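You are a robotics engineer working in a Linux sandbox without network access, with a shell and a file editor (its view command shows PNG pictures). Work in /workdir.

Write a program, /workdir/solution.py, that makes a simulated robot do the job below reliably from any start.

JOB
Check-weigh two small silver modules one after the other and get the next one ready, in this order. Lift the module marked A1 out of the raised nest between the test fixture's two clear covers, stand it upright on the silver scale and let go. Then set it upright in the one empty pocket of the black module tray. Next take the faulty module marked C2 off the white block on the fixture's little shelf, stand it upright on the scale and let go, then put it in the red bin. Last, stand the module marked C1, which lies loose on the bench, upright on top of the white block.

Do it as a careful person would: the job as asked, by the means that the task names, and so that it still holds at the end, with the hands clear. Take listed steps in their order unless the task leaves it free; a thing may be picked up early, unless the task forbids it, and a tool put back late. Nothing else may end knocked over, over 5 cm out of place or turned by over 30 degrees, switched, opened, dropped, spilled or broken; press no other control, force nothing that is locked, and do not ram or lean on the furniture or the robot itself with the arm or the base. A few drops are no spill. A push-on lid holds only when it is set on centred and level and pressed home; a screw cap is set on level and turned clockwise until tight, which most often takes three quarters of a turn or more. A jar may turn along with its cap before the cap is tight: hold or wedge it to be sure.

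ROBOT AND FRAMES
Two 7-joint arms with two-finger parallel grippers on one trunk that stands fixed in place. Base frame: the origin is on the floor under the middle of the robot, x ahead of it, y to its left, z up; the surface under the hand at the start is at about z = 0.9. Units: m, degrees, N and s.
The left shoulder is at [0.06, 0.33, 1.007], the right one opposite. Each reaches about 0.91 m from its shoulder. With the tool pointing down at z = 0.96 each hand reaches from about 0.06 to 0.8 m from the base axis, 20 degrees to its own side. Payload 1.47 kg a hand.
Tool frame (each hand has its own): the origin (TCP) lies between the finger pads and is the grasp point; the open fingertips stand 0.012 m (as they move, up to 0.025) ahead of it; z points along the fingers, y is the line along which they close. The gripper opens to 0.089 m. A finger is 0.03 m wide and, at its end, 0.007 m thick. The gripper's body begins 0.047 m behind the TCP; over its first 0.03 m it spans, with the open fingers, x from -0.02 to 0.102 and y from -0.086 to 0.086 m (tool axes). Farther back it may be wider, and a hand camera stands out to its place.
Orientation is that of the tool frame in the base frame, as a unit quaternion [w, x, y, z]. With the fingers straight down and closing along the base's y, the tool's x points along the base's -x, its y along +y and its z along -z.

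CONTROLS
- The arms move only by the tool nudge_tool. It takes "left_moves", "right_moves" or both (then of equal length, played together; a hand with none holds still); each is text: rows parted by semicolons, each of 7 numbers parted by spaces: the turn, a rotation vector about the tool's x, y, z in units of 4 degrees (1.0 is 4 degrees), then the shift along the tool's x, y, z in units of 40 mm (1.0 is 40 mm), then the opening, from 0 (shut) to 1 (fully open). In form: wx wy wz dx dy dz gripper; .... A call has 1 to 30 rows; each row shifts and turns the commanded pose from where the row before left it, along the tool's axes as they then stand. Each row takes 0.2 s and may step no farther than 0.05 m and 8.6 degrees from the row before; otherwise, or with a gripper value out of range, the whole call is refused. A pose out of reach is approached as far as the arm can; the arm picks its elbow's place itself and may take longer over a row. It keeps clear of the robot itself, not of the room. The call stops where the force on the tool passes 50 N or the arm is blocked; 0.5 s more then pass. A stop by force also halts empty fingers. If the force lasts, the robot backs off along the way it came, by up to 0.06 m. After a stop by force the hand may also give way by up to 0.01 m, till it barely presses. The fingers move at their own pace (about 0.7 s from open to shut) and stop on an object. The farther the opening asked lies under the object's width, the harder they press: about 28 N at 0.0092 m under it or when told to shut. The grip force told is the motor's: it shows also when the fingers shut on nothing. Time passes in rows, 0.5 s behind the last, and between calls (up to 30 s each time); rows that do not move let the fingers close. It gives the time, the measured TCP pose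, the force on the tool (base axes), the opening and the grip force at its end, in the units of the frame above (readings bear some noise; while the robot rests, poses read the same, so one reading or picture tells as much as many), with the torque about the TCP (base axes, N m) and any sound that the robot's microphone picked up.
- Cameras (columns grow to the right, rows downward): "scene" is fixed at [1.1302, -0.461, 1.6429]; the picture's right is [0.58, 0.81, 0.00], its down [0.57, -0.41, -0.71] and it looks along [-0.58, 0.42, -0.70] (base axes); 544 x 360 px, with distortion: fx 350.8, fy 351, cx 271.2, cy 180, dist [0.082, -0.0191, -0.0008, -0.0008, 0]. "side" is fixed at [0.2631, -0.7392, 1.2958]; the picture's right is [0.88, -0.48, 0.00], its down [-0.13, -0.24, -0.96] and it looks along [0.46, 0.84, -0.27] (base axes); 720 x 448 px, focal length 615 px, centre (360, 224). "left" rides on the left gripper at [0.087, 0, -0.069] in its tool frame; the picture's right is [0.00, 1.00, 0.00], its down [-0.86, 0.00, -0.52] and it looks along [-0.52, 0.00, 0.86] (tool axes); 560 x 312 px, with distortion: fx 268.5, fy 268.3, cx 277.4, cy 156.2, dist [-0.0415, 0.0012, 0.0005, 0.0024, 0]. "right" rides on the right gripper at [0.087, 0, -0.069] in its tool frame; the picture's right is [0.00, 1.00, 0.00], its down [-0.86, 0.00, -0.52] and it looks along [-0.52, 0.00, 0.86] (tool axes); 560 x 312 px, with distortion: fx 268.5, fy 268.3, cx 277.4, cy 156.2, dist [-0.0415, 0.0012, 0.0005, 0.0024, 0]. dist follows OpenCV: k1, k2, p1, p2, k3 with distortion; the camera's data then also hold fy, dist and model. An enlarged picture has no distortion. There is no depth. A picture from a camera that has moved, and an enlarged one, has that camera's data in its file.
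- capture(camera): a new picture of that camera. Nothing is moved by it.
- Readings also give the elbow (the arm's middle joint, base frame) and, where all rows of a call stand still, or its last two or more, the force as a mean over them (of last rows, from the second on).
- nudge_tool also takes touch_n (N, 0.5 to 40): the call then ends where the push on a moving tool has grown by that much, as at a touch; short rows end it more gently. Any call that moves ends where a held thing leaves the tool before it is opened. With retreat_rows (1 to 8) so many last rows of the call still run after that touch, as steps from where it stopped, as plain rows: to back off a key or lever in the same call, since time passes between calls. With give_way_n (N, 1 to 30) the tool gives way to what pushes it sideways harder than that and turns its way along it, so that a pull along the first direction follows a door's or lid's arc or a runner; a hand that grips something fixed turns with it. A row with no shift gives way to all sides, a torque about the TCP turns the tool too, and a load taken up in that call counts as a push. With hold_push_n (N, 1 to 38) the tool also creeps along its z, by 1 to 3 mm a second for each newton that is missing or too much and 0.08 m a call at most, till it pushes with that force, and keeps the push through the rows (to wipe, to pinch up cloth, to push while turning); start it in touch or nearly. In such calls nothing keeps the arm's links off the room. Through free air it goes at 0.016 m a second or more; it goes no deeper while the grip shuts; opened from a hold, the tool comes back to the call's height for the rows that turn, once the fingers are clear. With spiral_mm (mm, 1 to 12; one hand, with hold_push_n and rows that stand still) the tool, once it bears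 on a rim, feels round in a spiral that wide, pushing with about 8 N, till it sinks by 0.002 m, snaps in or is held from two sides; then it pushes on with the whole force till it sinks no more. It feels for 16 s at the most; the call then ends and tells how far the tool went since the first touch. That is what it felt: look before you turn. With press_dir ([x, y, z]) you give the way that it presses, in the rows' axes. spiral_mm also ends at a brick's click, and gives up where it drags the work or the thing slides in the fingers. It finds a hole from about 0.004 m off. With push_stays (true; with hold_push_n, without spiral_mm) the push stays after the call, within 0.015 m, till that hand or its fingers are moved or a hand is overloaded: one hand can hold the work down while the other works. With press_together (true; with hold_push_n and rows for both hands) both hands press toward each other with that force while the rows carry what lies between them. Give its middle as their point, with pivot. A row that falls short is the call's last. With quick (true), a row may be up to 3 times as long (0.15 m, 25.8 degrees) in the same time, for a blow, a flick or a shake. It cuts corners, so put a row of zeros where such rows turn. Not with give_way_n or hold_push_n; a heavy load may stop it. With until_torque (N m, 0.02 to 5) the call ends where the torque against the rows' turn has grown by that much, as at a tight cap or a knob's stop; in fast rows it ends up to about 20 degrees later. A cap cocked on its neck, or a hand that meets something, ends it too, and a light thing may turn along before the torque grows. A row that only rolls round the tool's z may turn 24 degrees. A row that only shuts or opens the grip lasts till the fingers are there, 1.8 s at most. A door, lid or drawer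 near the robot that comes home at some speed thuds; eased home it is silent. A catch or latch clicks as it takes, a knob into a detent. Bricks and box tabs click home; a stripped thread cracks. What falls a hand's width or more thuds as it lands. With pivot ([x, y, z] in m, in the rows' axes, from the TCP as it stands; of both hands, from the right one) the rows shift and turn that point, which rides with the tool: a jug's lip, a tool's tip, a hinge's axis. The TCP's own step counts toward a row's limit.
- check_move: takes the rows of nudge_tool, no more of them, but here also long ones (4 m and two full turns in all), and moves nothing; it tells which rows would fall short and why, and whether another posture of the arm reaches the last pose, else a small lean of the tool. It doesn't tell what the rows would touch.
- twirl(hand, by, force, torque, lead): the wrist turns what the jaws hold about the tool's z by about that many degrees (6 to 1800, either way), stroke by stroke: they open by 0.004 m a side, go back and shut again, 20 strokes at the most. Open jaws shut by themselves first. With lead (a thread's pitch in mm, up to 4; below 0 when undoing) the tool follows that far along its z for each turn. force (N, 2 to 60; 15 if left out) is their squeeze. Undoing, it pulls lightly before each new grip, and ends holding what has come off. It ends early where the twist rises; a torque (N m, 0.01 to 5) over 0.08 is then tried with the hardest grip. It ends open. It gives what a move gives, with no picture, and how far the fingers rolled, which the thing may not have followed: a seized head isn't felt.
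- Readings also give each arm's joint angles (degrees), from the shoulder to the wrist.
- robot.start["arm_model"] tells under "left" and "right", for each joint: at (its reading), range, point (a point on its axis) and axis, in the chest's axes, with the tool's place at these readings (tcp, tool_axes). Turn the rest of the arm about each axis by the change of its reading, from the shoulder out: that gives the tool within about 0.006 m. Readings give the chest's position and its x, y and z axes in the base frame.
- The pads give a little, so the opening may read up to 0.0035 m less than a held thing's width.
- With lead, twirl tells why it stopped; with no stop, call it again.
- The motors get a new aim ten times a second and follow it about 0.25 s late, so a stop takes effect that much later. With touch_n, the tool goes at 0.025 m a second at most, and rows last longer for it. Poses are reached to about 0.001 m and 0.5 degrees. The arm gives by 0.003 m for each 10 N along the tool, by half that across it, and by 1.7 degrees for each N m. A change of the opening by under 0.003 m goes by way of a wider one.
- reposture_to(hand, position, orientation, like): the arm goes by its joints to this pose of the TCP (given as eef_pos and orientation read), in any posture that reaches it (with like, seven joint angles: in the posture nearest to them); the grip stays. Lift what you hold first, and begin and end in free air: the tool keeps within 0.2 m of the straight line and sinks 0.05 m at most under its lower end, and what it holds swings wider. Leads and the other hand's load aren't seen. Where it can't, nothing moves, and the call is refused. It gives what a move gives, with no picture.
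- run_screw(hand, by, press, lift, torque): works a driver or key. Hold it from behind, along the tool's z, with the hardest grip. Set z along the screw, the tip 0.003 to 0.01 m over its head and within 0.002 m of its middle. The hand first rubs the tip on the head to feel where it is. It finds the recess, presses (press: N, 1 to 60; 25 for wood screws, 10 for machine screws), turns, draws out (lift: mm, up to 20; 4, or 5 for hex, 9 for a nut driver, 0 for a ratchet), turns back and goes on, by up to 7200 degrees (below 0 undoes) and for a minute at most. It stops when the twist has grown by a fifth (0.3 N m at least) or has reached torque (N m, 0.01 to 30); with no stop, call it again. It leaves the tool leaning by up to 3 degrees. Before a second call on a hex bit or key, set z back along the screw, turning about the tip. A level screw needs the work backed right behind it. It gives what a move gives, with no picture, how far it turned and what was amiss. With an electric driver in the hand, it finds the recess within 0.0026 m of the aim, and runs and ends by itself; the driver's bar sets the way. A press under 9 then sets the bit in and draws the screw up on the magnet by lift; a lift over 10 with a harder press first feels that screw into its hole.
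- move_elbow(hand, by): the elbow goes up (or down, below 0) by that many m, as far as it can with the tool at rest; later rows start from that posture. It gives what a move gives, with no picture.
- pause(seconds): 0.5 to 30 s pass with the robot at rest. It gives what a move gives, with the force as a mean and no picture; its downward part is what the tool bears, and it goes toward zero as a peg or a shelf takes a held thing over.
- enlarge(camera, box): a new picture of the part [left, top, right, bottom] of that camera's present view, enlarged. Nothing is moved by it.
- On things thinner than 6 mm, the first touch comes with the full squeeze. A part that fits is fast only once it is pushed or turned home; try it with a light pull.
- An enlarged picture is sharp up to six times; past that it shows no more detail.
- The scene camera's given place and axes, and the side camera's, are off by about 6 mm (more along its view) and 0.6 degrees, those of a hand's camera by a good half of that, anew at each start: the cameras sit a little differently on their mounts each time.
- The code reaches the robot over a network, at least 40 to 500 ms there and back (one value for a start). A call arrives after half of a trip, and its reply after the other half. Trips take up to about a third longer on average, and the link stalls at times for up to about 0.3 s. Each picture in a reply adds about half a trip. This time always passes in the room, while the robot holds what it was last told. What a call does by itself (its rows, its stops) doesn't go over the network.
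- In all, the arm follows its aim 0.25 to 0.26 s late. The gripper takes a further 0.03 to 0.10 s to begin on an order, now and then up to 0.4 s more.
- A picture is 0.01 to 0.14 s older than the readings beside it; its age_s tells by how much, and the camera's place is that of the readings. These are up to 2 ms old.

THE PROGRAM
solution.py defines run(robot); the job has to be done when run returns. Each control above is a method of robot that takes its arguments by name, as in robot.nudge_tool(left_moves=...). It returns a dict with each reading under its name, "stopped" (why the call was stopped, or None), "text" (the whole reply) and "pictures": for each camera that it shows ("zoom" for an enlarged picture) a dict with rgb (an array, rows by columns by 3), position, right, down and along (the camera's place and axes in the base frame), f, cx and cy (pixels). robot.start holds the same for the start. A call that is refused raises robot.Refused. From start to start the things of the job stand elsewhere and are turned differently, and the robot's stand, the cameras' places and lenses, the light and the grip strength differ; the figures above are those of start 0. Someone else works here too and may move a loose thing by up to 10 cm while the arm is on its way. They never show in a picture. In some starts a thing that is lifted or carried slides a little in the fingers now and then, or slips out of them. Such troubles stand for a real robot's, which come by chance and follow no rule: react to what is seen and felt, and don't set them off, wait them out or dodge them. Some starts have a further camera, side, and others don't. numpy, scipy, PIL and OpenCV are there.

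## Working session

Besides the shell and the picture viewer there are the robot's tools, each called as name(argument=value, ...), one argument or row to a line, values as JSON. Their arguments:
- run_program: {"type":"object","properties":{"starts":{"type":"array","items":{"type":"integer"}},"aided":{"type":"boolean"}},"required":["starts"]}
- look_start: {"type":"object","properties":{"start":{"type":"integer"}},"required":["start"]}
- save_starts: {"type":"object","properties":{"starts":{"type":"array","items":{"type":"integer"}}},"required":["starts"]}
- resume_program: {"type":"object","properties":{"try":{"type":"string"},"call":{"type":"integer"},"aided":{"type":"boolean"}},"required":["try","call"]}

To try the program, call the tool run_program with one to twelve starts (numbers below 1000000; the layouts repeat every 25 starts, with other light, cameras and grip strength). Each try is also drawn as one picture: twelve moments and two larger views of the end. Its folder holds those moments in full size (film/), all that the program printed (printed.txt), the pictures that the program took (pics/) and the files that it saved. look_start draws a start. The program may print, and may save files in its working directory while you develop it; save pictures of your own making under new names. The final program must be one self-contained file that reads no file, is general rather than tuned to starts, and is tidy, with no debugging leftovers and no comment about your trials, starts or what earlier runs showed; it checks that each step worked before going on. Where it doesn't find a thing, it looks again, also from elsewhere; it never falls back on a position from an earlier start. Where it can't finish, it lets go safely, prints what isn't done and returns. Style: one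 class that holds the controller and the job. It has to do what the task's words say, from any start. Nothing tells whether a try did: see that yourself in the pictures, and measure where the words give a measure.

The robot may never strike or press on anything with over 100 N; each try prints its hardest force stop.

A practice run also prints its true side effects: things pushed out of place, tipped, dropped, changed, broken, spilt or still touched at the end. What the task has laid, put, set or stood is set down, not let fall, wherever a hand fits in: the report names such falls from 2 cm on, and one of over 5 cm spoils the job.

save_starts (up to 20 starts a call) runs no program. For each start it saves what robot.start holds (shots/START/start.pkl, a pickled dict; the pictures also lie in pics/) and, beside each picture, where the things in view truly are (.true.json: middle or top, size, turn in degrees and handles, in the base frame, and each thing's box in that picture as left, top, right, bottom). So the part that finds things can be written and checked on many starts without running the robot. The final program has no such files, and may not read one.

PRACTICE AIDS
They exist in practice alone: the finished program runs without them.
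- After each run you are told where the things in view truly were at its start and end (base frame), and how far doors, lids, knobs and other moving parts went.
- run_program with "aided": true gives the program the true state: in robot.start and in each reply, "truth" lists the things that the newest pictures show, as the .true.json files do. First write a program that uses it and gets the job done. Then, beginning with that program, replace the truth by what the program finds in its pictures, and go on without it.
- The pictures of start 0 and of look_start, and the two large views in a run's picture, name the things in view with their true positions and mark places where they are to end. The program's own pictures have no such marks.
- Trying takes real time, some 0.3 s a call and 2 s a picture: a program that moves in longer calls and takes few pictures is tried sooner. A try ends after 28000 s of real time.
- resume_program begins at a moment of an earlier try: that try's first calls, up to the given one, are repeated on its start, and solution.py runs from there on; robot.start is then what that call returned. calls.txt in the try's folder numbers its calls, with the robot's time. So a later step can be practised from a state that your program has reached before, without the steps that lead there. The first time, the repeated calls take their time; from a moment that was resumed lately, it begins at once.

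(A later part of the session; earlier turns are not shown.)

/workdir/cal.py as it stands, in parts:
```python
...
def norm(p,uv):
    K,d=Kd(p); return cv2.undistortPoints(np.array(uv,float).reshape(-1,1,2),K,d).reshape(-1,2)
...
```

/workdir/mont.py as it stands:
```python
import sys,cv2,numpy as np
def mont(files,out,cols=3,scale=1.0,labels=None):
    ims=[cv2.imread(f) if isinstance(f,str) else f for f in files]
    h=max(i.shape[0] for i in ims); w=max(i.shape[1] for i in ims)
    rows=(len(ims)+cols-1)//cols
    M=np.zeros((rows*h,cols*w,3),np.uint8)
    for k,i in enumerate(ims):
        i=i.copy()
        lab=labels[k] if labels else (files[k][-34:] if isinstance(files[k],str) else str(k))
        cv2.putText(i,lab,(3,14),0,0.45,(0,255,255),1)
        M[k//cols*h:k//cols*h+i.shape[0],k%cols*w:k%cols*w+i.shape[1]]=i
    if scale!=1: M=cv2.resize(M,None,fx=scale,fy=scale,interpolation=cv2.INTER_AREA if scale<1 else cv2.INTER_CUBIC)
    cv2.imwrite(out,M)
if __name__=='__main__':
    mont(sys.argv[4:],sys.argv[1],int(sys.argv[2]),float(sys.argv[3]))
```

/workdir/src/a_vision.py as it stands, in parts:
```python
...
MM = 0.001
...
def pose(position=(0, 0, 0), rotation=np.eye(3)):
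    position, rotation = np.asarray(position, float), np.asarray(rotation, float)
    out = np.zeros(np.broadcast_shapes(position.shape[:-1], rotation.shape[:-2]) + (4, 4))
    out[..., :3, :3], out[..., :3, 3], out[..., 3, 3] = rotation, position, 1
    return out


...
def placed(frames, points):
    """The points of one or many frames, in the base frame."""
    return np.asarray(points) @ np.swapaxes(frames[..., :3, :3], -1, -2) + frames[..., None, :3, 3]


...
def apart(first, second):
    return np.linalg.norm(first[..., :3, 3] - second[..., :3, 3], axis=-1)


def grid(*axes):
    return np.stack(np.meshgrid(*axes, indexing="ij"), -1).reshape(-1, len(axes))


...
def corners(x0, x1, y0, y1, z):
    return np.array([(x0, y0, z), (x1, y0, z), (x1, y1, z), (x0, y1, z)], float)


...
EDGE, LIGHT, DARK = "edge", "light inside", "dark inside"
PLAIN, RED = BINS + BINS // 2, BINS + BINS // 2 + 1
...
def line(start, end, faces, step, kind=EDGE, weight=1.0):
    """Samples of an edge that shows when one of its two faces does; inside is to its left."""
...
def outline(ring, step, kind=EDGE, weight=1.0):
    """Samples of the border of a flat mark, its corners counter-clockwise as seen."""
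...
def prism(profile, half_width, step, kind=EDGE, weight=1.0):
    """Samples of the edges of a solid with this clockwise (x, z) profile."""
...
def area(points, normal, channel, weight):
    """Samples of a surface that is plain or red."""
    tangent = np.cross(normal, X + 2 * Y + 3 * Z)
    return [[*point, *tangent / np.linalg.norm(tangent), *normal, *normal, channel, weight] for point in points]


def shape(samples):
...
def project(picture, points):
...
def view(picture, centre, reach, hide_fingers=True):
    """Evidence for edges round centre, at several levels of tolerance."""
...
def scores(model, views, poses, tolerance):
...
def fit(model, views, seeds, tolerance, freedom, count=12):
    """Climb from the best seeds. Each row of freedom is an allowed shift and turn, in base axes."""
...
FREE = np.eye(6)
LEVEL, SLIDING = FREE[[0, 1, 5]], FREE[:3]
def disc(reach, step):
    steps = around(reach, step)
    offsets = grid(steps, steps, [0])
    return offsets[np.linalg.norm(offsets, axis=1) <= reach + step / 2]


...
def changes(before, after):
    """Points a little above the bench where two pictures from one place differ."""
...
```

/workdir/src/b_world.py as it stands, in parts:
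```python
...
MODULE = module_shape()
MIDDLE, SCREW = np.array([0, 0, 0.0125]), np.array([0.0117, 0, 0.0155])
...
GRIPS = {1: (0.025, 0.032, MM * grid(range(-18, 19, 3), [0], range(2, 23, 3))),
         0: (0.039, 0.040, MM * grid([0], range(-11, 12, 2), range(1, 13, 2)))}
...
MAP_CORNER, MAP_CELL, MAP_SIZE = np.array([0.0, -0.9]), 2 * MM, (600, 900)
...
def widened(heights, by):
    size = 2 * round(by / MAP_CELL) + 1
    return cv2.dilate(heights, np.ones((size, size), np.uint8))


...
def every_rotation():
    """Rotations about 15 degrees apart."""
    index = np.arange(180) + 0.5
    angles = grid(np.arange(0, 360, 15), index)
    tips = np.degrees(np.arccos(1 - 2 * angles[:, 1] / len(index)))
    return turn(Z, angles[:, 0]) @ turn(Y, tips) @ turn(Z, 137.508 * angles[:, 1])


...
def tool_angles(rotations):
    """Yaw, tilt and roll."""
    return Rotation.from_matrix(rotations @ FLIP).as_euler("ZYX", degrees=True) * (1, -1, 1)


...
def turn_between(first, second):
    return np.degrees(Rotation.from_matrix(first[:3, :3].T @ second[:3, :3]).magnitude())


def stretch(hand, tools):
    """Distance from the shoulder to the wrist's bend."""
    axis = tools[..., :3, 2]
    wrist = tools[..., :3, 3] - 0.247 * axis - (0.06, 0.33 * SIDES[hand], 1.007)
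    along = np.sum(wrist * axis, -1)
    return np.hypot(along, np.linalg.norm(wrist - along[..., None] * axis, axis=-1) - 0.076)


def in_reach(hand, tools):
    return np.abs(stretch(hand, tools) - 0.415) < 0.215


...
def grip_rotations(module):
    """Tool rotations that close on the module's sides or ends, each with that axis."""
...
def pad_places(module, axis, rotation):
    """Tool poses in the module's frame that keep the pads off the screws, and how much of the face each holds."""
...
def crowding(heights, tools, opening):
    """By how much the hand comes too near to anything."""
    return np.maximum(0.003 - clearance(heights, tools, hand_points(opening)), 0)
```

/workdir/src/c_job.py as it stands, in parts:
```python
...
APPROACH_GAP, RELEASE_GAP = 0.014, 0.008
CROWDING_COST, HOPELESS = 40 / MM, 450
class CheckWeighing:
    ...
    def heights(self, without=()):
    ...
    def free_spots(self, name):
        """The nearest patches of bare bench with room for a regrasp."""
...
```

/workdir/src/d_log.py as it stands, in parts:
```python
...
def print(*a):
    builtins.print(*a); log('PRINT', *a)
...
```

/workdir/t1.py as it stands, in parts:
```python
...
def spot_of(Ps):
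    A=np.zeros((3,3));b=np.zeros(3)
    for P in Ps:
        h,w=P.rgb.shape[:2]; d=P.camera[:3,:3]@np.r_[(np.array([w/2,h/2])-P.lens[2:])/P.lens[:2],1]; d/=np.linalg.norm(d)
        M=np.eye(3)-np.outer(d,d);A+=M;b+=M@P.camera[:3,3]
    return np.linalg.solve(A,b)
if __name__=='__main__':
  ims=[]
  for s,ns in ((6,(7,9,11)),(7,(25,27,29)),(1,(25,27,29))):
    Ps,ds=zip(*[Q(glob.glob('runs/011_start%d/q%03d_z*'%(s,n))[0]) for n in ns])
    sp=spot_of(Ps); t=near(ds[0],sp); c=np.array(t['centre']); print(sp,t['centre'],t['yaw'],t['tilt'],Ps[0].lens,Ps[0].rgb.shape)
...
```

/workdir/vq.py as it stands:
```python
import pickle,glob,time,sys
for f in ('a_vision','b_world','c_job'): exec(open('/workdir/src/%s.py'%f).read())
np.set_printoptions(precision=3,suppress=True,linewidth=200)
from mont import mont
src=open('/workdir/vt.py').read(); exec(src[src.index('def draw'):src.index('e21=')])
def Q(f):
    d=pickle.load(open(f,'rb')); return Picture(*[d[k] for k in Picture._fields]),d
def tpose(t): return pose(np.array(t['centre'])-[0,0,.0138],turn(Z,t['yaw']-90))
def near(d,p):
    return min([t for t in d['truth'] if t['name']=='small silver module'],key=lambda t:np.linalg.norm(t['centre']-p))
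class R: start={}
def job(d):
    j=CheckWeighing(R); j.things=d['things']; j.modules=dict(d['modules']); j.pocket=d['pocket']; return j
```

View /workdir/v/a.png

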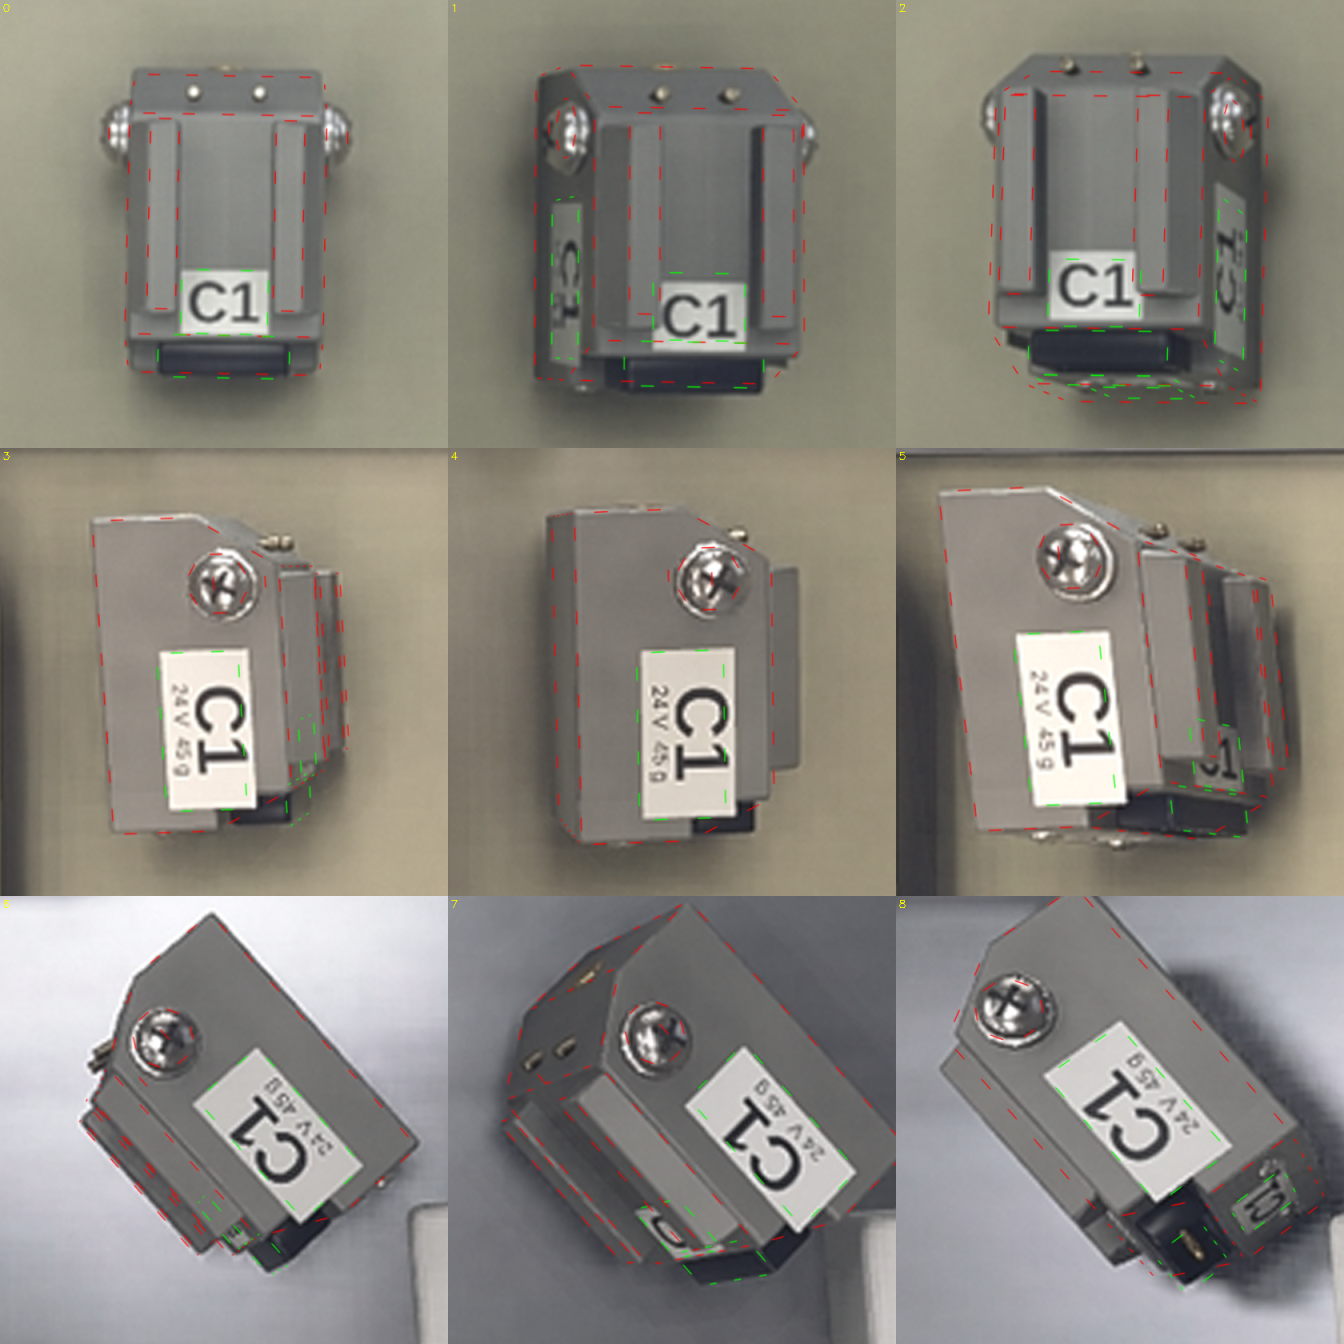

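```bash
cd /workdir && ls d21 | tr '\n' ' ' | cut -c1-1500; echo; ls runs/007_start2 | tr '\n' ' ' | cut -c1-1500; echo; ls *.py | tr '\n' ' '
cat > t2.py <<'E'
from t1 import *
def rect(P,T,o,u,v,ur,vr,px=0.06):
    us=np.arange(*ur,px); vs=np.arange(*vr,px)[::-1]
    pts=(np.array(o)+us[None,:,None]*np.array(u)+vs[:,None,None]*np.array(v))*MM
    im=cv2.remap(cv2.cvtColor(P.rgb,cv2.COLOR_RGB2BGR),project(P,placed(T,pts.reshape(-1,3))).reshape(len(vs),len(us),2),None,cv2.INTER_CUBIC)
    for a in range(int(np.ceil(ur[0]/5))*5,int(ur[1]),5):
        x=int((a-ur[0])/px); im[::4,x]=(0,0,255); cv2.putText(im,str(a),(x+2,im.shape[0]-3),0,.4,(0,255,255))
    for a in range(int(np.ceil(vr[0]/5))*5,int(vr[1]),5):
        y=len(vs)-1-int((a-vr[0])/px); im[y,::4]=(0,0,255); cv2.putText(im,str(a),(2,y-2),0,.4,(0,255,255))
    return im
if __name__=='__main__':
  ims=[]
  for s,ns,k in ((7,(25,27,29),1),(1,(25,27,29),0)):
    Ps,ds=zip(*[Q(glob.glob('runs/011_start%d/q%03d_z*'%(s,n))[0]) for n in ns])
    sp=spot_of(Ps); t=near(ds[0],sp); c=np.array(t['centre'])
    vs=[view(P,c,0.065) for P in Ps]
    rot=every_rotation(); seeds=np.concatenate([pose(c+o-rot@MIDDLE,rot) for o in disc(0.003,0.003)])
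    f=fit(MODULE,vs,seeds,0.003,FREE,120); sd=np.sign(f.pose[2,1]); print(f.pose)
    ims.append(rect(Ps[k],f.pose,(0,sd*12.6,0),X,Z,(-24,24),(-3,30),0.07))
  ims.append(rect(Ps[2],f.pose,(-19.6,0,0),Y,Z,(-24,24),(-3,30),0.07))
  ims.append(rect(Ps[1],f.pose,(20,0,0),Y,Z,(-24,24),(-3,30),0.07))
  mont(ims,'v/a.png',2,1)
E
python t2.py
```

```text
a1_full0.pkl a1_full1.pkl a1_full2.pkl a1_full3.pkl a1_z1.pkl a1_z2.pkl a1_z3.pkl bin_full.pkl c1_0.pkl c1_1.pkl c1_10.pkl c1_2.pkl c1_3.pkl c1_4.pkl c1_5.pkl c1_7.pkl c1_8.pkl c1_9.pkl c1_full0.pkl c1_full1.pkl c1_full10.pkl c1_full2.pkl c1_full3.pkl c1_full4.pkl c1_full5.pkl c1_full7.pkl c1_full8.pkl c1_full9.pkl c2_full.pkl c2_z.pkl e.npy f_000.pkl f_030.pkl f_050.pkl f_070.pkl f_089.pkl f_open.pkl scale_full.pkl tray_full.pkl tray_z.pkl 

calls.txt film film.png lostzoom10.pkl p01_homeright.pkl p02_homeleft.pkl p03_surveyright.pkl p04_surveyleft.pkl p05_A1s_look.pkl p06_A1s_pre.pkl p07_A1s_at.pkl p08_A1s_lift.pkl p09_A1s_carry.pkl p10_A1s_lost.pkl pics printed.txt solution.py 

cal.py calall.py fitmod.py mont.py ortho.py pm.py solution.py summ.py t1.py t2.py t3.py t4.py t5.py t6.py t7.py t8.py t9.py vq.py vt.py [[ 0.993 -0.117  0.032  0.567]
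 [ 0.034  0.016 -0.999 -0.152]
 [ 0.117  0.993  0.02   0.913]
 [ 0.     0.     0.     1.   ]]
[[ 0.753 -0.157 -0.639  0.771]
 [ 0.658  0.168  0.734 -0.454]
 [-0.008 -0.973  0.23   0.914]
 [ 0.     0.     0.     1.   ]]
```

View /workdir/v/a.png

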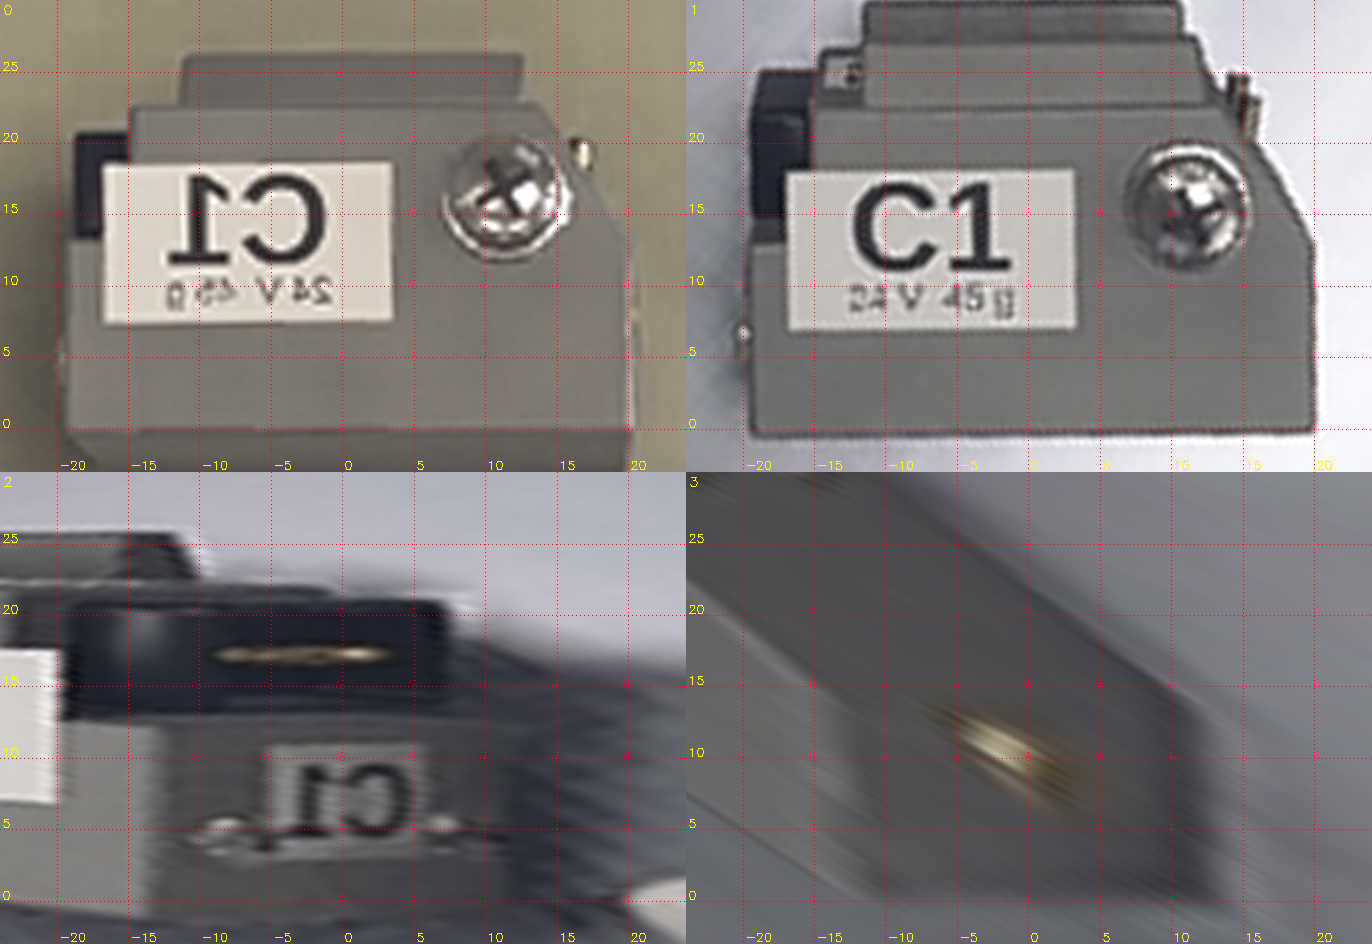

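```bash
cd /workdir && for s in 1 6 7; do ls runs/011_start$s | grep survey | tr '\n' ' '; ls runs/011_start$s | grep -c look_surv; done; ls runs/011_start7 | head -30 | tr '\n' ' '; grep -E "pic" runs/011_start6/log.txt | grep -v inspect | awk '{print $2,$4}' | tr '\n' ';'
```

```text
q001_r_look_survey.pkl q002_r_look_survey.pkl q003_l_look_survey.pkl q004_l_look_survey.pkl q020_r_look_survey.pkl q021_r_look_survey.pkl q022_l_look_survey.pkl q023_l_look_survey.pkl 8
q001_r_look_survey.pkl q002_r_look_survey.pkl q003_l_look_survey.pkl q004_l_look_survey.pkl q024_r_look_survey.pkl q025_r_look_survey.pkl q026_l_look_survey.pkl q027_l_look_survey.pkl q066_r_look_survey.pkl q067_r_look_survey.pkl q068_l_look_survey.pkl q069_l_look_survey.pkl q124_r_look_survey.pkl q125_r_look_survey.pkl q126_l_look_survey.pkl q127_l_look_survey.pkl 16
q001_r_look_survey.pkl q002_r_look_survey.pkl q003_l_look_survey.pkl q004_l_look_survey.pkl q020_r_look_survey.pkl q021_r_look_survey.pkl q022_l_look_survey.pkl q023_l_look_survey.pkl q072_r_look_survey.pkl q073_r_look_survey.pkl q074_l_look_survey.pkl q075_l_look_survey.pkl 12
calls.txt film film.png log.txt pics printed.txt q001_r_look_survey.pkl q002_r_look_survey.pkl q003_l_look_survey.pkl q004_l_look_survey.pkl q005_r_look_find.pkl q006_r_look_inspect.pkl q007_z_inspect_locate.pkl q008_r_look_inspect.pkl q009_z_inspect_locate.pkl q010_l_look_find.pkl q011_r_look_likely_spots.pkl q012_r_look_inspect.pkl q013_z_inspect_locate.pkl q014_r_look_inspect.pkl q015_z_inspect_locate.pkl q016_r_follow_pick.pkl q017_r_follow_pick.pkl q018_r_look_find.pkl q019_r_look_likely_spots.pkl q020_r_look_survey.pkl q021_r_look_survey.pkl q022_l_look_survey.pkl q023_l_look_survey.pkl q024_r_look_inspect.pkl 1 look_survey;2 look_survey;3 look_survey;4 look_survey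;5 look_find;24 look_survey;25 look_survey;26 look_survey;27 look_survey;32 look_find;33 look_likely_spots;38 follow_pick;follow<pick 0.409;39 follow_pick;follow<pick 0.318;40 look_find;41 look_likely_spots;48 follow_pick;follow<pick 0.252;49 follow_pick;follow<pick 0.262;50 transfer_deliver;51 look_find;52 look_likely_spots;57 look_likely_spots;62 follow_pick;follow<pick 0.327;63 follow_pick;follow<pick 0.308;64 look_find;65 look_likely_spots;66 look_survey;67 look_survey;68 look_survey;69 look_survey;124 look_survey;125 look_survey;126 look_survey;127 look_survey;t pictures;
```

```bash
cd /workdir && cat > t3.py <<'E'
from vq import *
def G(s,n): return Q(glob.glob('runs/011_start%d/q%03d_*'%(s,n))[0])
ims=[]
for s,n in ((7,20),(6,66)):
  for k in (0,1,2):
    (a,da),(b,db)=G(s,1+k),G(s,n+k)
    print(s,k,apart(a.camera,b.camera)*1000,turn_between(a.camera,b.camera),[p[:2].round(3).tolist() for p in changes(a,b)])
    d=np.abs(a.rgb.astype(int)-b.rgb).max(2)
    ims+=[cv2.cvtColor(a.rgb,cv2.COLOR_RGB2BGR),cv2.cvtColor(b.rgb,cv2.COLOR_RGB2BGR),np.dstack([np.clip(d*3,0,255).astype(np.uint8)]*3)]
mont(ims,'v/a.png',3,0.8)
E
python t3.py
```

```text
7 0 6.240256568048035 0.274836432589121 [[0.227, -0.28], [0.311, -0.564], [0.329, -0.51], [0.479, 0.18], [0.547, -0.216], [0.563, -0.164]]
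7 1 2.3973485979374787 0.495849606280351 [[0.556, -0.217], [0.574, -0.163], [0.6, -0.101], [0.694, -0.425], [0.738, -0.177], [0.762, -0.119], [0.772, -0.229], [0.788, -0.427], [0.8, -0.177], [0.842, -0.409], [0.87, -0.177]]
7 2 9.192430851746357 0.5753233714222932 [[0.457, 0.151], [0.553, -0.205], [0.567, -0.157], [0.619, 0.309], [0.621, 0.185], [0.629, 0.223], [0.643, 0.535], [0.679, 0.311], [0.687, 0.093], [0.687, 0.165], [0.687, 0.241], [0.691, 0.275], [0.805, 0.321], [0.805, 0.377], [0.805, 0.433], [0.815, 0.221], [0.817, 0.169], [0.821, 0.475], [0.855, 0.139], [0.867, 0.539], [0.877, 0.255], [0.877, 0.337], [0.877, 0.417], [0.879, 0.465], [0.881, 0.291], [0.883, 0.369], [0.903, 0.203]]
6 0 2.856487994028593 0.6099631228821009 [[0.234, -0.16], [0.304, -0.182], [0.51, -0.162], [0.59, -0.218]]
6 1 2.6278424873325044 0.14127767831559154 [[0.526, -0.159], [0.598, -0.217], [0.772, -0.179]]
6 2 10.219904432909583 0.49085080862544683 [[0.52, -0.167], [0.584, -0.139], [0.596, -0.199], [0.622, -0.139], [0.622, 0.035], [0.698, -0.077], [0.7, 0.535], [0.702, 0.601], [0.706, -0.199], [0.708, -0.165], [0.708, -0.113], [0.748, 0.033], [0.762, 0.091], [0.79, 0.569], [0.804, 0.013], [0.822, -0.105], [0.828, 0.265], [0.832, -0.163], [0.852, 0.321], [0.852, 0.379], [0.854, 0.437], [0.858, 0.197], [0.864, 0.095], [0.87, 0.479], [0.882, -0.093], [0.9, -0.163], [0.9, -0.029], [0.904, 0.017], [0.908, 0.183], [0.908, 0.271], [0.914, 0.347], [0.914, 0.427], [0.916, 0.537]]
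```

View /workdir/v/a.png

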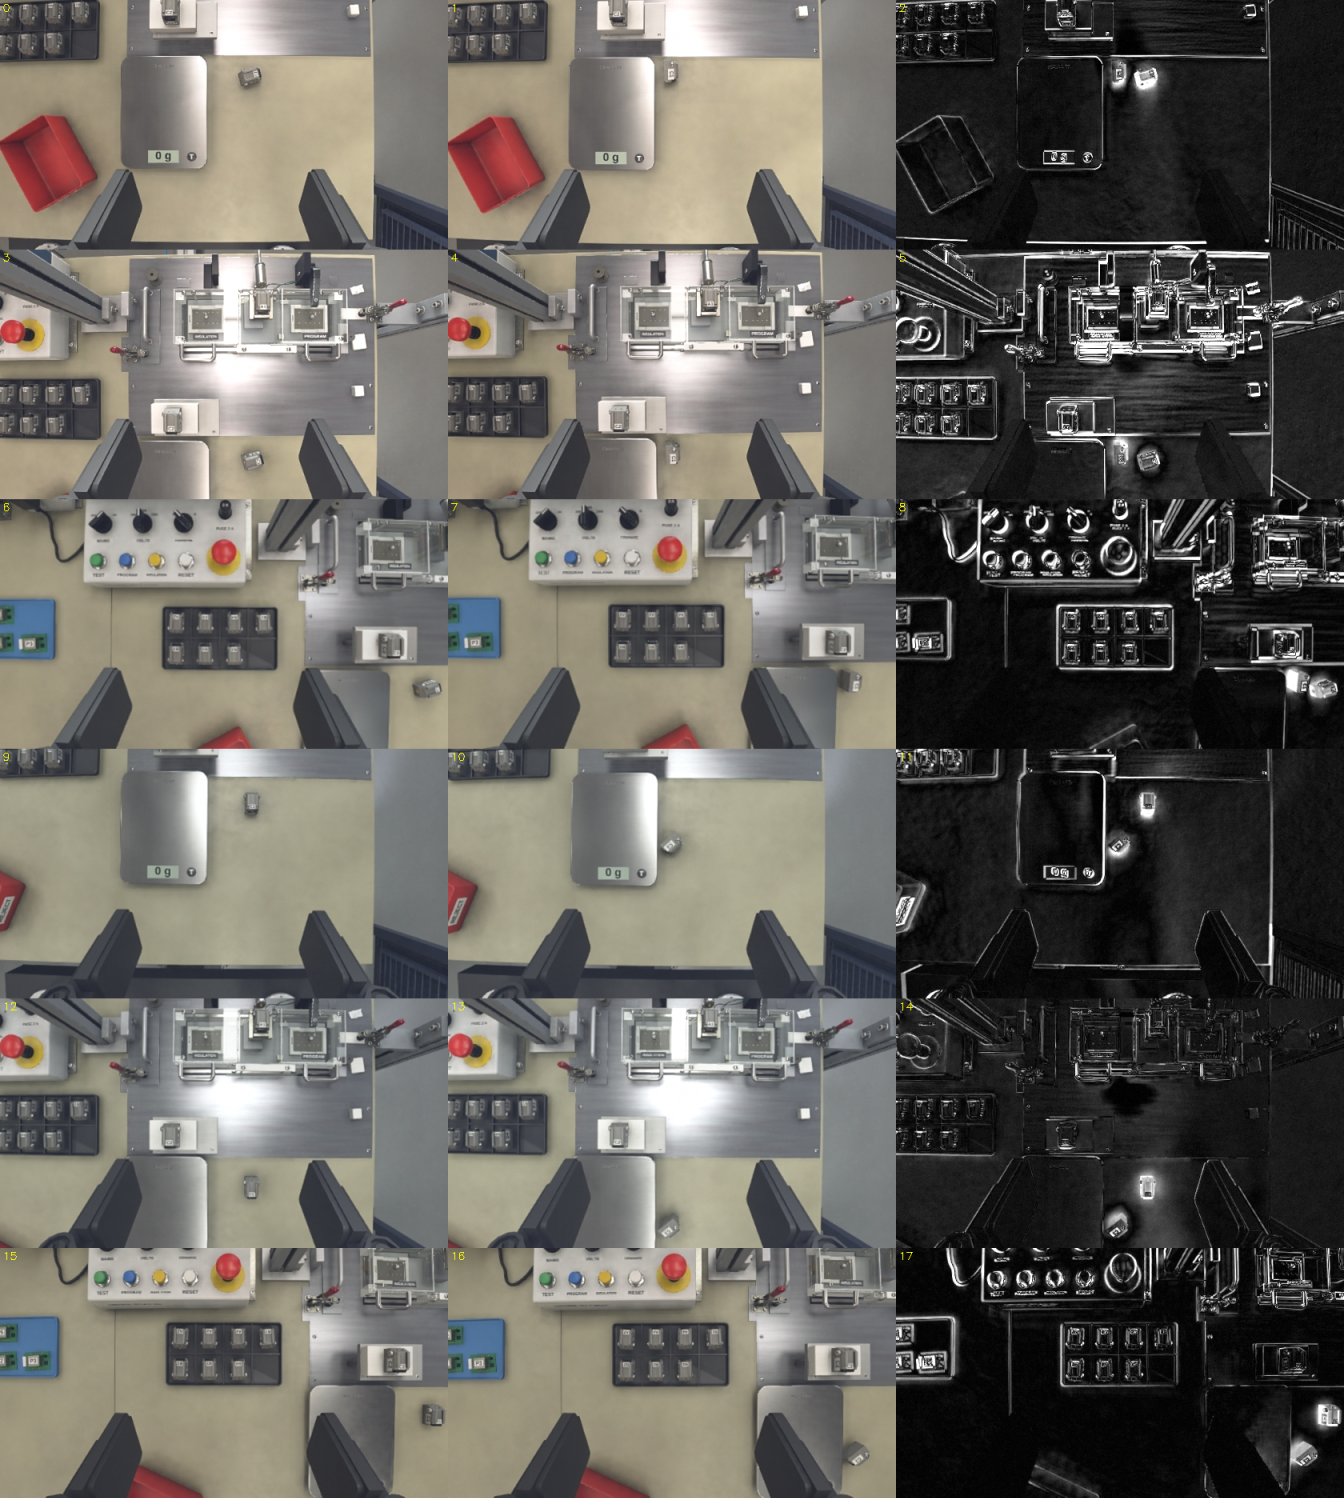

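```bash
cd /workdir && tail -8 runs/011_start1/log.txt | cut -c1-200; tail -25 runs/011_start1/calls.txt | cut -c1-150; cat > t4.py <<'E'
from t1 import *
Ps,ds=zip(*[Q(glob.glob('runs/011_start1/q%03d_z*'%n)[0]) for n in (25,27,29)])
j=job(ds[0]); M=pose((0.771,-0.454,0.914),Rotation.from_matrix([[ 0.753,-0.157,-0.639],[0.658,0.168,0.734],[-0.008,-0.973,0.23]]).as_matrix()); j.modules['C1']=M
j.first_survey=[Q(glob.glob('runs/011_start1/q%03d_*'%n)[0])[0] for n in (1,2,3,4)]
print(j.things['fixture'][:3,3],j.free_spots('C1'))
H=widened(j.heights(['C1']),MAP_CELL)
for axis,rot in grip_rotations(M):
    g,held=pad_places(M,axis,rot)
    if len(g):
        cr=crowding(H,M@g,GRIPS[axis][1]+APPROACH_GAP); c=80*(1-held)+CROWDING_COST*cr; k=c.argmin()
        print(axis,tool_angles(rot).round(),'held %.2f crowd %.1f'%(held[k],cr[k]*1000),in_reach('right',M@g[k]),stretch('right',M@g[k]).round(3))
E
python t4.py
```

```text
  File "solution.py", line 1197, in plan
    t = time.time(); p = super().plan(name, place); m = s.modules[name]
                         ~~~~~~~~~~~~^^^^^^^^^^^^^
  File "solution.py", line 956, in plan
    raise RuntimeError(f"{name} lies where it cannot be gripped")
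RuntimeError: C1 lies where it cannot be gripped

END t 189.1 pictures 29
44 120.2 s nudge_tool
45 124.9 s nudge_tool
46 125.4 s capture
47 129.6 s nudge_tool
48 130.1 s capture
49 134.9 s nudge_tool
50 135.4 s capture
51 138.8 s nudge_tool
52 139.3 s capture
53 143.4 s nudge_tool
54 147.1 s nudge_tool
55 147.5 s capture
56 151.1 s nudge_tool
57 151.6 s capture
58 154.3 s nudge_tool
59 158.0 s nudge_tool
60 158.5 s capture
61 159.2 s enlarge
62 161.8 s nudge_tool
63 162.3 s capture
64 163.0 s enlarge
65 166.5 s nudge_tool
66 167.0 s capture
67 167.7 s enlarge
68 189.1 s nudge_tool
[ 0.899 -0.28   0.9  ] [array([ 0.58, -0.42,  0.9 ]), array([ 0.54, -0.36,  0.9 ]), array([ 0.5 , -0.42,  0.9 ])]
0 [131. -30.   1.] held 0.14 crowd 23.0 True 0.564
0 [131. -25.   1.] held 0.17 crowd 23.8 True 0.58
0 [131. -20.   0.] held 0.16 crowd 23.7 True 0.597
0 [131. -15.   0.] held 0.15 crowd 23.6 True 0.615
0 [131. -10.   0.] held 0.18 crowd 24.4 False 0.634
0 [131.  -5.   0.] held 0.17 crowd 24.3 False 0.653
0 [131.  -0.   0.] held 0.15 crowd 24.2 False 0.674
0 [131.   5.   0.] held 0.15 crowd 25.3 False 0.681
0 [131.  10.   0.] held 0.15 crowd 25.6 False 0.702
0 [131.  15.   0.] held 0.15 crowd 408.3 False 0.714
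0 [131.  20.   0.] held 0.15 crowd 473.8 False 0.731
0 [131.  25.   1.] held 0.17 crowd 528.3 False 0.756
0 [131.  30.   1.] held 0.16 crowd 545.0 False 0.773
0 [131.  35.   1.] held 0.14 crowd 562.6 False 0.788
0 [131.  40.   1.] held 0.14 crowd 580.9 False 0.805
0 [131.  45.   1.] held 0.15 crowd 600.6 False 0.819
0 [131.  50.   1.] held 0.15 crowd 620.4 False 0.835
0 [130.  55.   1.] held 0.15 crowd 640.8 False 0.848
0 [130.  60.   1.] held 0.14 crowd 661.2 False 0.859
0 [-49. -30.  -1.] held 0.16 crowd 545.0 False 0.773
0 [-49. -25.  -1.] held 0.17 crowd 528.3 False 0.756
0 [-49. -20.  -0.] held 0.15 crowd 473.8 False 0.731
0 [-49. -15.  -0.] held 0.15 crowd 408.3 False 0.714
0 [-49. -10.  -0.] held 0.15 crowd 25.6 False 0.702
0 [-49.  -5.  -0.] held 0.15 crowd 25.3 False 0.681
0 [-49.  -0.  -0.] held 0.15 crowd 24.2 False 0.667
0 [-49.   5.  -0.] held 0.17 crowd 24.3 False 0.653
0 [-49.  10.  -0.] held 0.18 crowd 24.4 False 0.634
0 [-49.  15.  -0.] held 0.15 crowd 23.6 True 0.615
0 [-49.  20.  -0.] held 0.16 crowd 23.7 True 0.597
0 [-49.  25.  -1.] held 0.17 crowd 23.8 True 0.58
0 [-49.  30.  -1.] held 0.14 crowd 23.0 True 0.564
0 [-49.  35.  -1.] held 0.15 crowd 23.0 True 0.544
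0 [-48.  40.  -1.] held 0.17 crowd 24.0 True 0.534
0 [-48.  45.  -1.] held 0.14 crowd 23.3 True 0.517
0 [-48.  50.  -1.] held 0.17 crowd 24.5 True 0.509
0 [-48.  55.  -1.] held 0.14 crowd 23.9 True 0.5
0 [-48.  60.  -1.] held 0.18 crowd 25.1 True 0.492
```

```bash
cd /workdir && cat > ds.py <<'E'
from t1 import *
import re,os
def groups(run):
    fs=sorted(glob.glob(run+'/q*_z_*.pkl')); out=[]; cur=[]
    for f in fs:
        P,d=Q(f); n=int(os.path.basename(f)[1:4])
        if cur:
            ok=n==cur[-1][2]+2 and len(cur)<3
            if ok:
                sp=spot_of([c[0] for c in cur]+[P]); h,w=P.rgb.shape[:2]
                ok=max(np.linalg.norm(project(p,sp[None])[0]-(w/2,h/2)) for p in [c[0] for c in cur]+[P])<12 and 0.89<sp[2]<1.03 and apart(cur[0][0].camera,P.camera)>0.03
            if not ok: out.append(cur); cur=[]
        cur.append((P,d,n))
    out.append(cur)
    res=[]
    for g in out:
        if len(g)<2: continue
        Ps=[c[0] for c in g]; sp=spot_of(Ps); ms=[t for t in g[0][1]['truth'] if t['name']=='small silver module']
        t=min(ms,key=lambda t:np.linalg.norm(t['centre']-sp)) if ms else None
        res.append(dict(run=run,n=g[0][2],Ps=Ps,spot=sp,d=g[0][1],t=t,dist=np.linalg.norm((t['centre']-sp)[:2]) if t else 1))
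    return res
if __name__=='__main__':
    for r in sorted(glob.glob('runs/01[01]*')):
        for g in groups(r): print(r,g['n'],len(g['Ps']),g['spot'],'%.3f'%g['dist'],g['t'] and g['t']['tilt'])
E
python ds.py | awk '{printf "%s | ", $0; if(NR%2==0) print ""}' | sed 's/runs\///g'
```

```text
010_start4 7 2 [ 0.555 -0.271  0.919] 0.001 0 | 010_start4 14 3 [ 0.848 -0.279  0.965] 0.000 0 | 
010_start4 25 2 [ 0.517 -0.1    0.938] 0.001 0 | 010_start4 31 2 [ 0.517 -0.1    0.938] 0.001 0 | 
010_start4 40 2 [0.644 0.069 0.923] 0.001 0 | 010_start4 46 2 [ 0.649 -0.128  0.993] 0.002 0 | 
010_start4 55 2 [ 0.52  -0.1    0.936] 0.001 0 | 010_start4 61 2 [ 0.519 -0.1    0.938] 0.001 0 | 
010_start4 70 2 [0.432 0.317 0.921] 0.001 0 | 010_start4 76 2 [ 0.556 -0.27   0.918] 0.001 0 | 
010_start4 85 2 [ 0.649 -0.13   0.993] 0.001 0 | 010_start4 91 2 [0.643 0.07  0.923] 0.001 0 | 
010_start4 97 2 [0.432 0.317 0.921] 0.001 0 | 011_start1 7 2 [ 0.598 -0.268  0.921] 0.003 0 | 
011_start1 13 2 [ 0.598 -0.269  0.919] 0.002 0 | 011_start1 25 3 [ 0.76  -0.454  0.924] 0.010 76 | 
011_start6 7 3 [ 0.595 -0.218  0.92 ] 0.003 0 | 011_start6 13 3 [ 0.702 -0.169  0.923] 0.089 0 | 
011_start6 19 3 [ 0.461 -0.043  0.938] 0.221 0 | 011_start6 29 2 [ 0.594 -0.218  0.919] 0.002 0 | 
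011_start6 35 2 [ 0.596 -0.219  0.92 ] 0.002 0 | 011_start6 43 3 [ 0.572 -0.176  0.919] 0.004 0 | 
011_start6 54 2 [ 0.559 -0.049  0.937] 0.002 0 | 011_start6 59 2 [ 0.558 -0.049  0.937] 0.002 0 | 
011_start6 71 3 [ 0.589 -0.219  0.921] 0.092 90 | 011_start6 77 3 [ 0.597 -0.199  0.921] 0.088 90 | 
011_start6 83 3 [ 0.521 -0.165  0.921] 0.005 90 | 011_start6 89 3 [ 0.772 -0.186  0.924] 0.133 0 | 
011_start6 95 3 [ 0.305 -0.183  0.921] 0.212 90 | 011_start6 101 3 [ 0.564 -0.238  0.92 ] 0.088 90 | 
011_start6 107 3 [0.669 0.112 0.924] 0.063 0 | 011_start6 113 3 [ 0.702 -0.169  0.923] 0.089 0 | 
011_start6 119 3 [ 0.461 -0.044  0.939] 0.132 90 | 011_start6 129 3 [ 0.514 -0.159  0.92 ] 0.006 90 | 
011_start6 135 3 [0.481 0.438 0.92 ] 0.255 0 | 011_start6 141 3 [0.67  0.115 0.924] 0.059 0 | 
011_start7 7 2 [ 0.556 -0.216  0.919] 0.002 0 | 011_start7 13 2 [ 0.556 -0.216  0.92 ] 0.002 0 | 
011_start7 25 3 [ 0.549 -0.217  0.921] 0.055 90 | 011_start7 31 3 [ 0.563 -0.163  0.922] 0.004 90 | 
011_start7 37 3 [ 0.738 -0.176  0.924] 0.122 0 | 011_start7 43 3 [ 0.769 -0.222  0.979] 0.079 0 | 
011_start7 49 3 [ 0.52  -0.223  0.922] 0.075 90 | 011_start7 55 3 [ 0.563 -0.164  0.92 ] 0.004 90 | 
011_start7 61 3 [0.621 0.15  0.93 ] 0.023 0 | 011_start7 67 3 [0.73  0.192 0.92 ] 0.049 0 | 
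011_start7 77 3 [ 0.564 -0.164  0.92 ] 0.003 90 | 011_start7 83 3 [0.607 0.116 0.924] 0.060 0 | 
011_start7 89 3 [ 0.401 -0.04   0.938] 0.208 90 | 011_start8 7 2 [ 0.574 -0.228  0.918] 0.002 0 | 
011_start8 13 2 [ 0.574 -0.228  0.919] 0.002 0 | 011_start8 21 2 [ 0.518 -0.064  0.937] 0.001 0 | 
011_start8 26 2 [ 0.518 -0.063  0.937] 0.001 0 | 011_start8 34 2 [ 0.534 -0.152  0.918] 0.002 0 | 
011_start8 43 2 [ 0.506 -0.048  0.938] 0.001 0 | 011_start8 48 2 [ 0.506 -0.048  0.938] 0.001 0 | 
011_start8 56 2 [ 0.705 -0.285  0.923] 0.001 0 | 011_start8 65 2 [ 0.506 -0.049  0.938] 0.002 0 | 
011_start8 70 2 [ 0.506 -0.048  0.938] 0.002 0 | 011_start8 78 2 [ 0.593 -0.244  0.918] 0.002 4 | 
011_start8 87 2 [ 0.506 -0.05   0.938] 0.002 0 | 
```

```bash
cd /workdir && cat > t5.py <<'E'
from ds import *
import vq
OLD=MODULE
def new_shape():
    step = 5
    samples = prism([(-19.5, 0), (-19.5, 13), (-15, 13), (-15, 23), (13.6, 23), (20, 13), (20, 0)], 12.6, step)
    samples += outline(corners(-14.4, -6.3, -5.5, 5.5, 23.1), step, LIGHT, 2.5)
    samples += outline(corners(-20, -15, -8.4, 8.4, 21.5), step, DARK, 1.5)
    samples += outline([(-20, 8.4, 14.5), (-20, -8.4, 14.5), (-20, -8.4, 21.5), (-20, 8.4, 21.5)], step, DARK, 0.5)
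    samples += outline([(-19.6, 5.5, 3), (-19.6, -5.5, 3), (-19.6, -5.5, 11), (-19.6, 5.5, 11)], step, LIGHT, 1.5)
    for side in (-1, 1):
        label = [(x, side * 12.6, z) for x, z in ((-16.8, 7.3), (-16.8, 18.6), (3.3, 18.6), (3.3, 7.3))]
        samples += outline(label[::side], step, LIGHT, 1.5)
        samples += outline(corners(-11.4, 12.5, *sorted((side * 6.1, side * 9.7)), 27), step, EDGE, 0.5)
        samples += outline([(x, side * 9.7, z) for x, z in ((-11.4, 23), (-11.4, 27), (12.5, 27), (12.5, 23))][::side], step, EDGE, 0.5)
        ring = [(11.5 + 4.6 * np.sin(a), side * 13.4, 15.8 + 4.6 * np.cos(a)) for a in np.arange(8) * np.pi / 4]
        samples += outline(ring[::side], step)
        samples += line((8.7, side * 15.7, 15.5), (14.7, side * 15.7, 15.5), [Z, -Z], step)
        samples += area(grid([-12, 0, 12], [side * 12.6], [3.5]), side * Y, PLAIN, 4)
    samples += area(grid([-1, 4, 9], [-2, 2], [23.1]), Z, PLAIN, 4)
    samples += area(grid([-14, -5, 5, 14], [-7, 0, 7], [0]), -Z, PLAIN, 4)
    return shape(samples)
NEW=new_shape()
if __name__=='__main__':
  G=[g for r in sorted(glob.glob('runs/01[01]*')) for g in groups(r)]
  rot=every_rotation()
  for g in G:
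    if g['dist']>0.012: continue
    c=np.array(g['t']['centre']); row=[]
    if g['t']['tilt']<10 and g['n']>60: continue
    for px in (1,1.8):
      vs=[view(P._replace(lens=P.lens),c,0.065) for P in g['Ps']] if px==1 else [view(P._replace(rgb=cv2.resize(P.rgb,None,fx=1/px,fy=1/px,interpolation=cv2.INTER_AREA),lens=(P.lens+[0,0,.5,.5])/px-[0,0,.5,.5]),c,0.065) for P in g['Ps']]
      for m in (OLD,NEW):
        if g['t']['tilt']<10: f=fit(m,vs,tpose(g['t'])[None],0.001,LEVEL)
        else: f=fit(m,vs,pose(c-rot@MIDDLE,rot),0.003,FREE,60)
        row.append(f.score)
        if px==1: row.append(scores(m,vs,f.pose[None],0.0008)[0])
    print(g['run'][5:],g['n'],len(vs),g['t']['tilt'],np.round(row,3))
E
python t5.py
```

```text
010_start4 7 2 0 [0.334 0.344 0.329 0.343 0.356 0.353]
010_start4 14 3 0 [0.283 0.318 0.285 0.313 0.294 0.284]
010_start4 25 2 0 [0.336 0.357 0.338 0.357 0.354 0.354]
010_start4 31 2 0 [0.342 0.357 0.349 0.357 0.346 0.348]
010_start4 40 2 0 [0.276 0.325 0.262 0.322 0.311 0.311]
010_start4 46 2 0 [0.314 0.343 0.318 0.342 0.345 0.344]
010_start4 55 2 0 [0.332 0.347 0.33  0.347 0.335 0.331]
011_start1 7 2 0 [0.357 0.355 0.351 0.353 0.351 0.347]
011_start1 13 2 0 [0.328 0.355 0.315 0.351 0.342 0.341]
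011_start1 25 3 76 [0.264 0.337 0.298 0.354 0.275 0.308]
011_start6 7 3 0 [0.19  0.266 0.176 0.264 0.256 0.244]
011_start6 29 2 0 [0.299 0.34  0.289 0.34  0.336 0.331]
011_start6 35 2 0 [0.273 0.325 0.265 0.329 0.31  0.308]
011_start6 43 3 0 [0.242 0.298 0.246 0.295 0.293 0.293]
011_start6 54 2 0 [0.291 0.334 0.292 0.335 0.323 0.324]
011_start6 59 2 0 [0.305 0.339 0.309 0.337 0.341 0.334]
011_start6 83 3 90 [0.191 0.26  0.254 0.275 0.228 0.266]
011_start6 129 3 90 [0.21  0.272 0.266 0.297 0.245 0.291]
011_start7 7 2 0 [0.32  0.348 0.314 0.338 0.34  0.335]
011_start7 13 2 0 [0.346 0.359 0.333 0.349 0.336 0.331]
011_start7 31 3 90 [0.229 0.281 0.316 0.327 0.258 0.318]
011_start7 55 3 90 [0.223 0.283 0.312 0.325 0.261 0.313]
011_start7 77 3 90 [0.233 0.293 0.322 0.33  0.266 0.32 ]
011_start8 7 2 0 [0.325 0.338 0.324 0.334 0.315 0.312]
011_start8 13 2 0 [0.35  0.348 0.342 0.344 0.331 0.329]
011_start8 21 2 0 [0.344 0.36  0.354 0.36  0.344 0.342]
011_start8 26 2 0 [0.342 0.359 0.349 0.358 0.344 0.343]
011_start8 34 2 0 [0.284 0.317 0.291 0.321 0.305 0.307]
011_start8 43 2 0 [0.351 0.379 0.345 0.371 0.359 0.361]
011_start8 48 2 0 [0.386 0.386 0.384 0.38  0.382 0.376]
011_start8 56 2 0 [0.378 0.374 0.37  0.368 0.363 0.355]
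```

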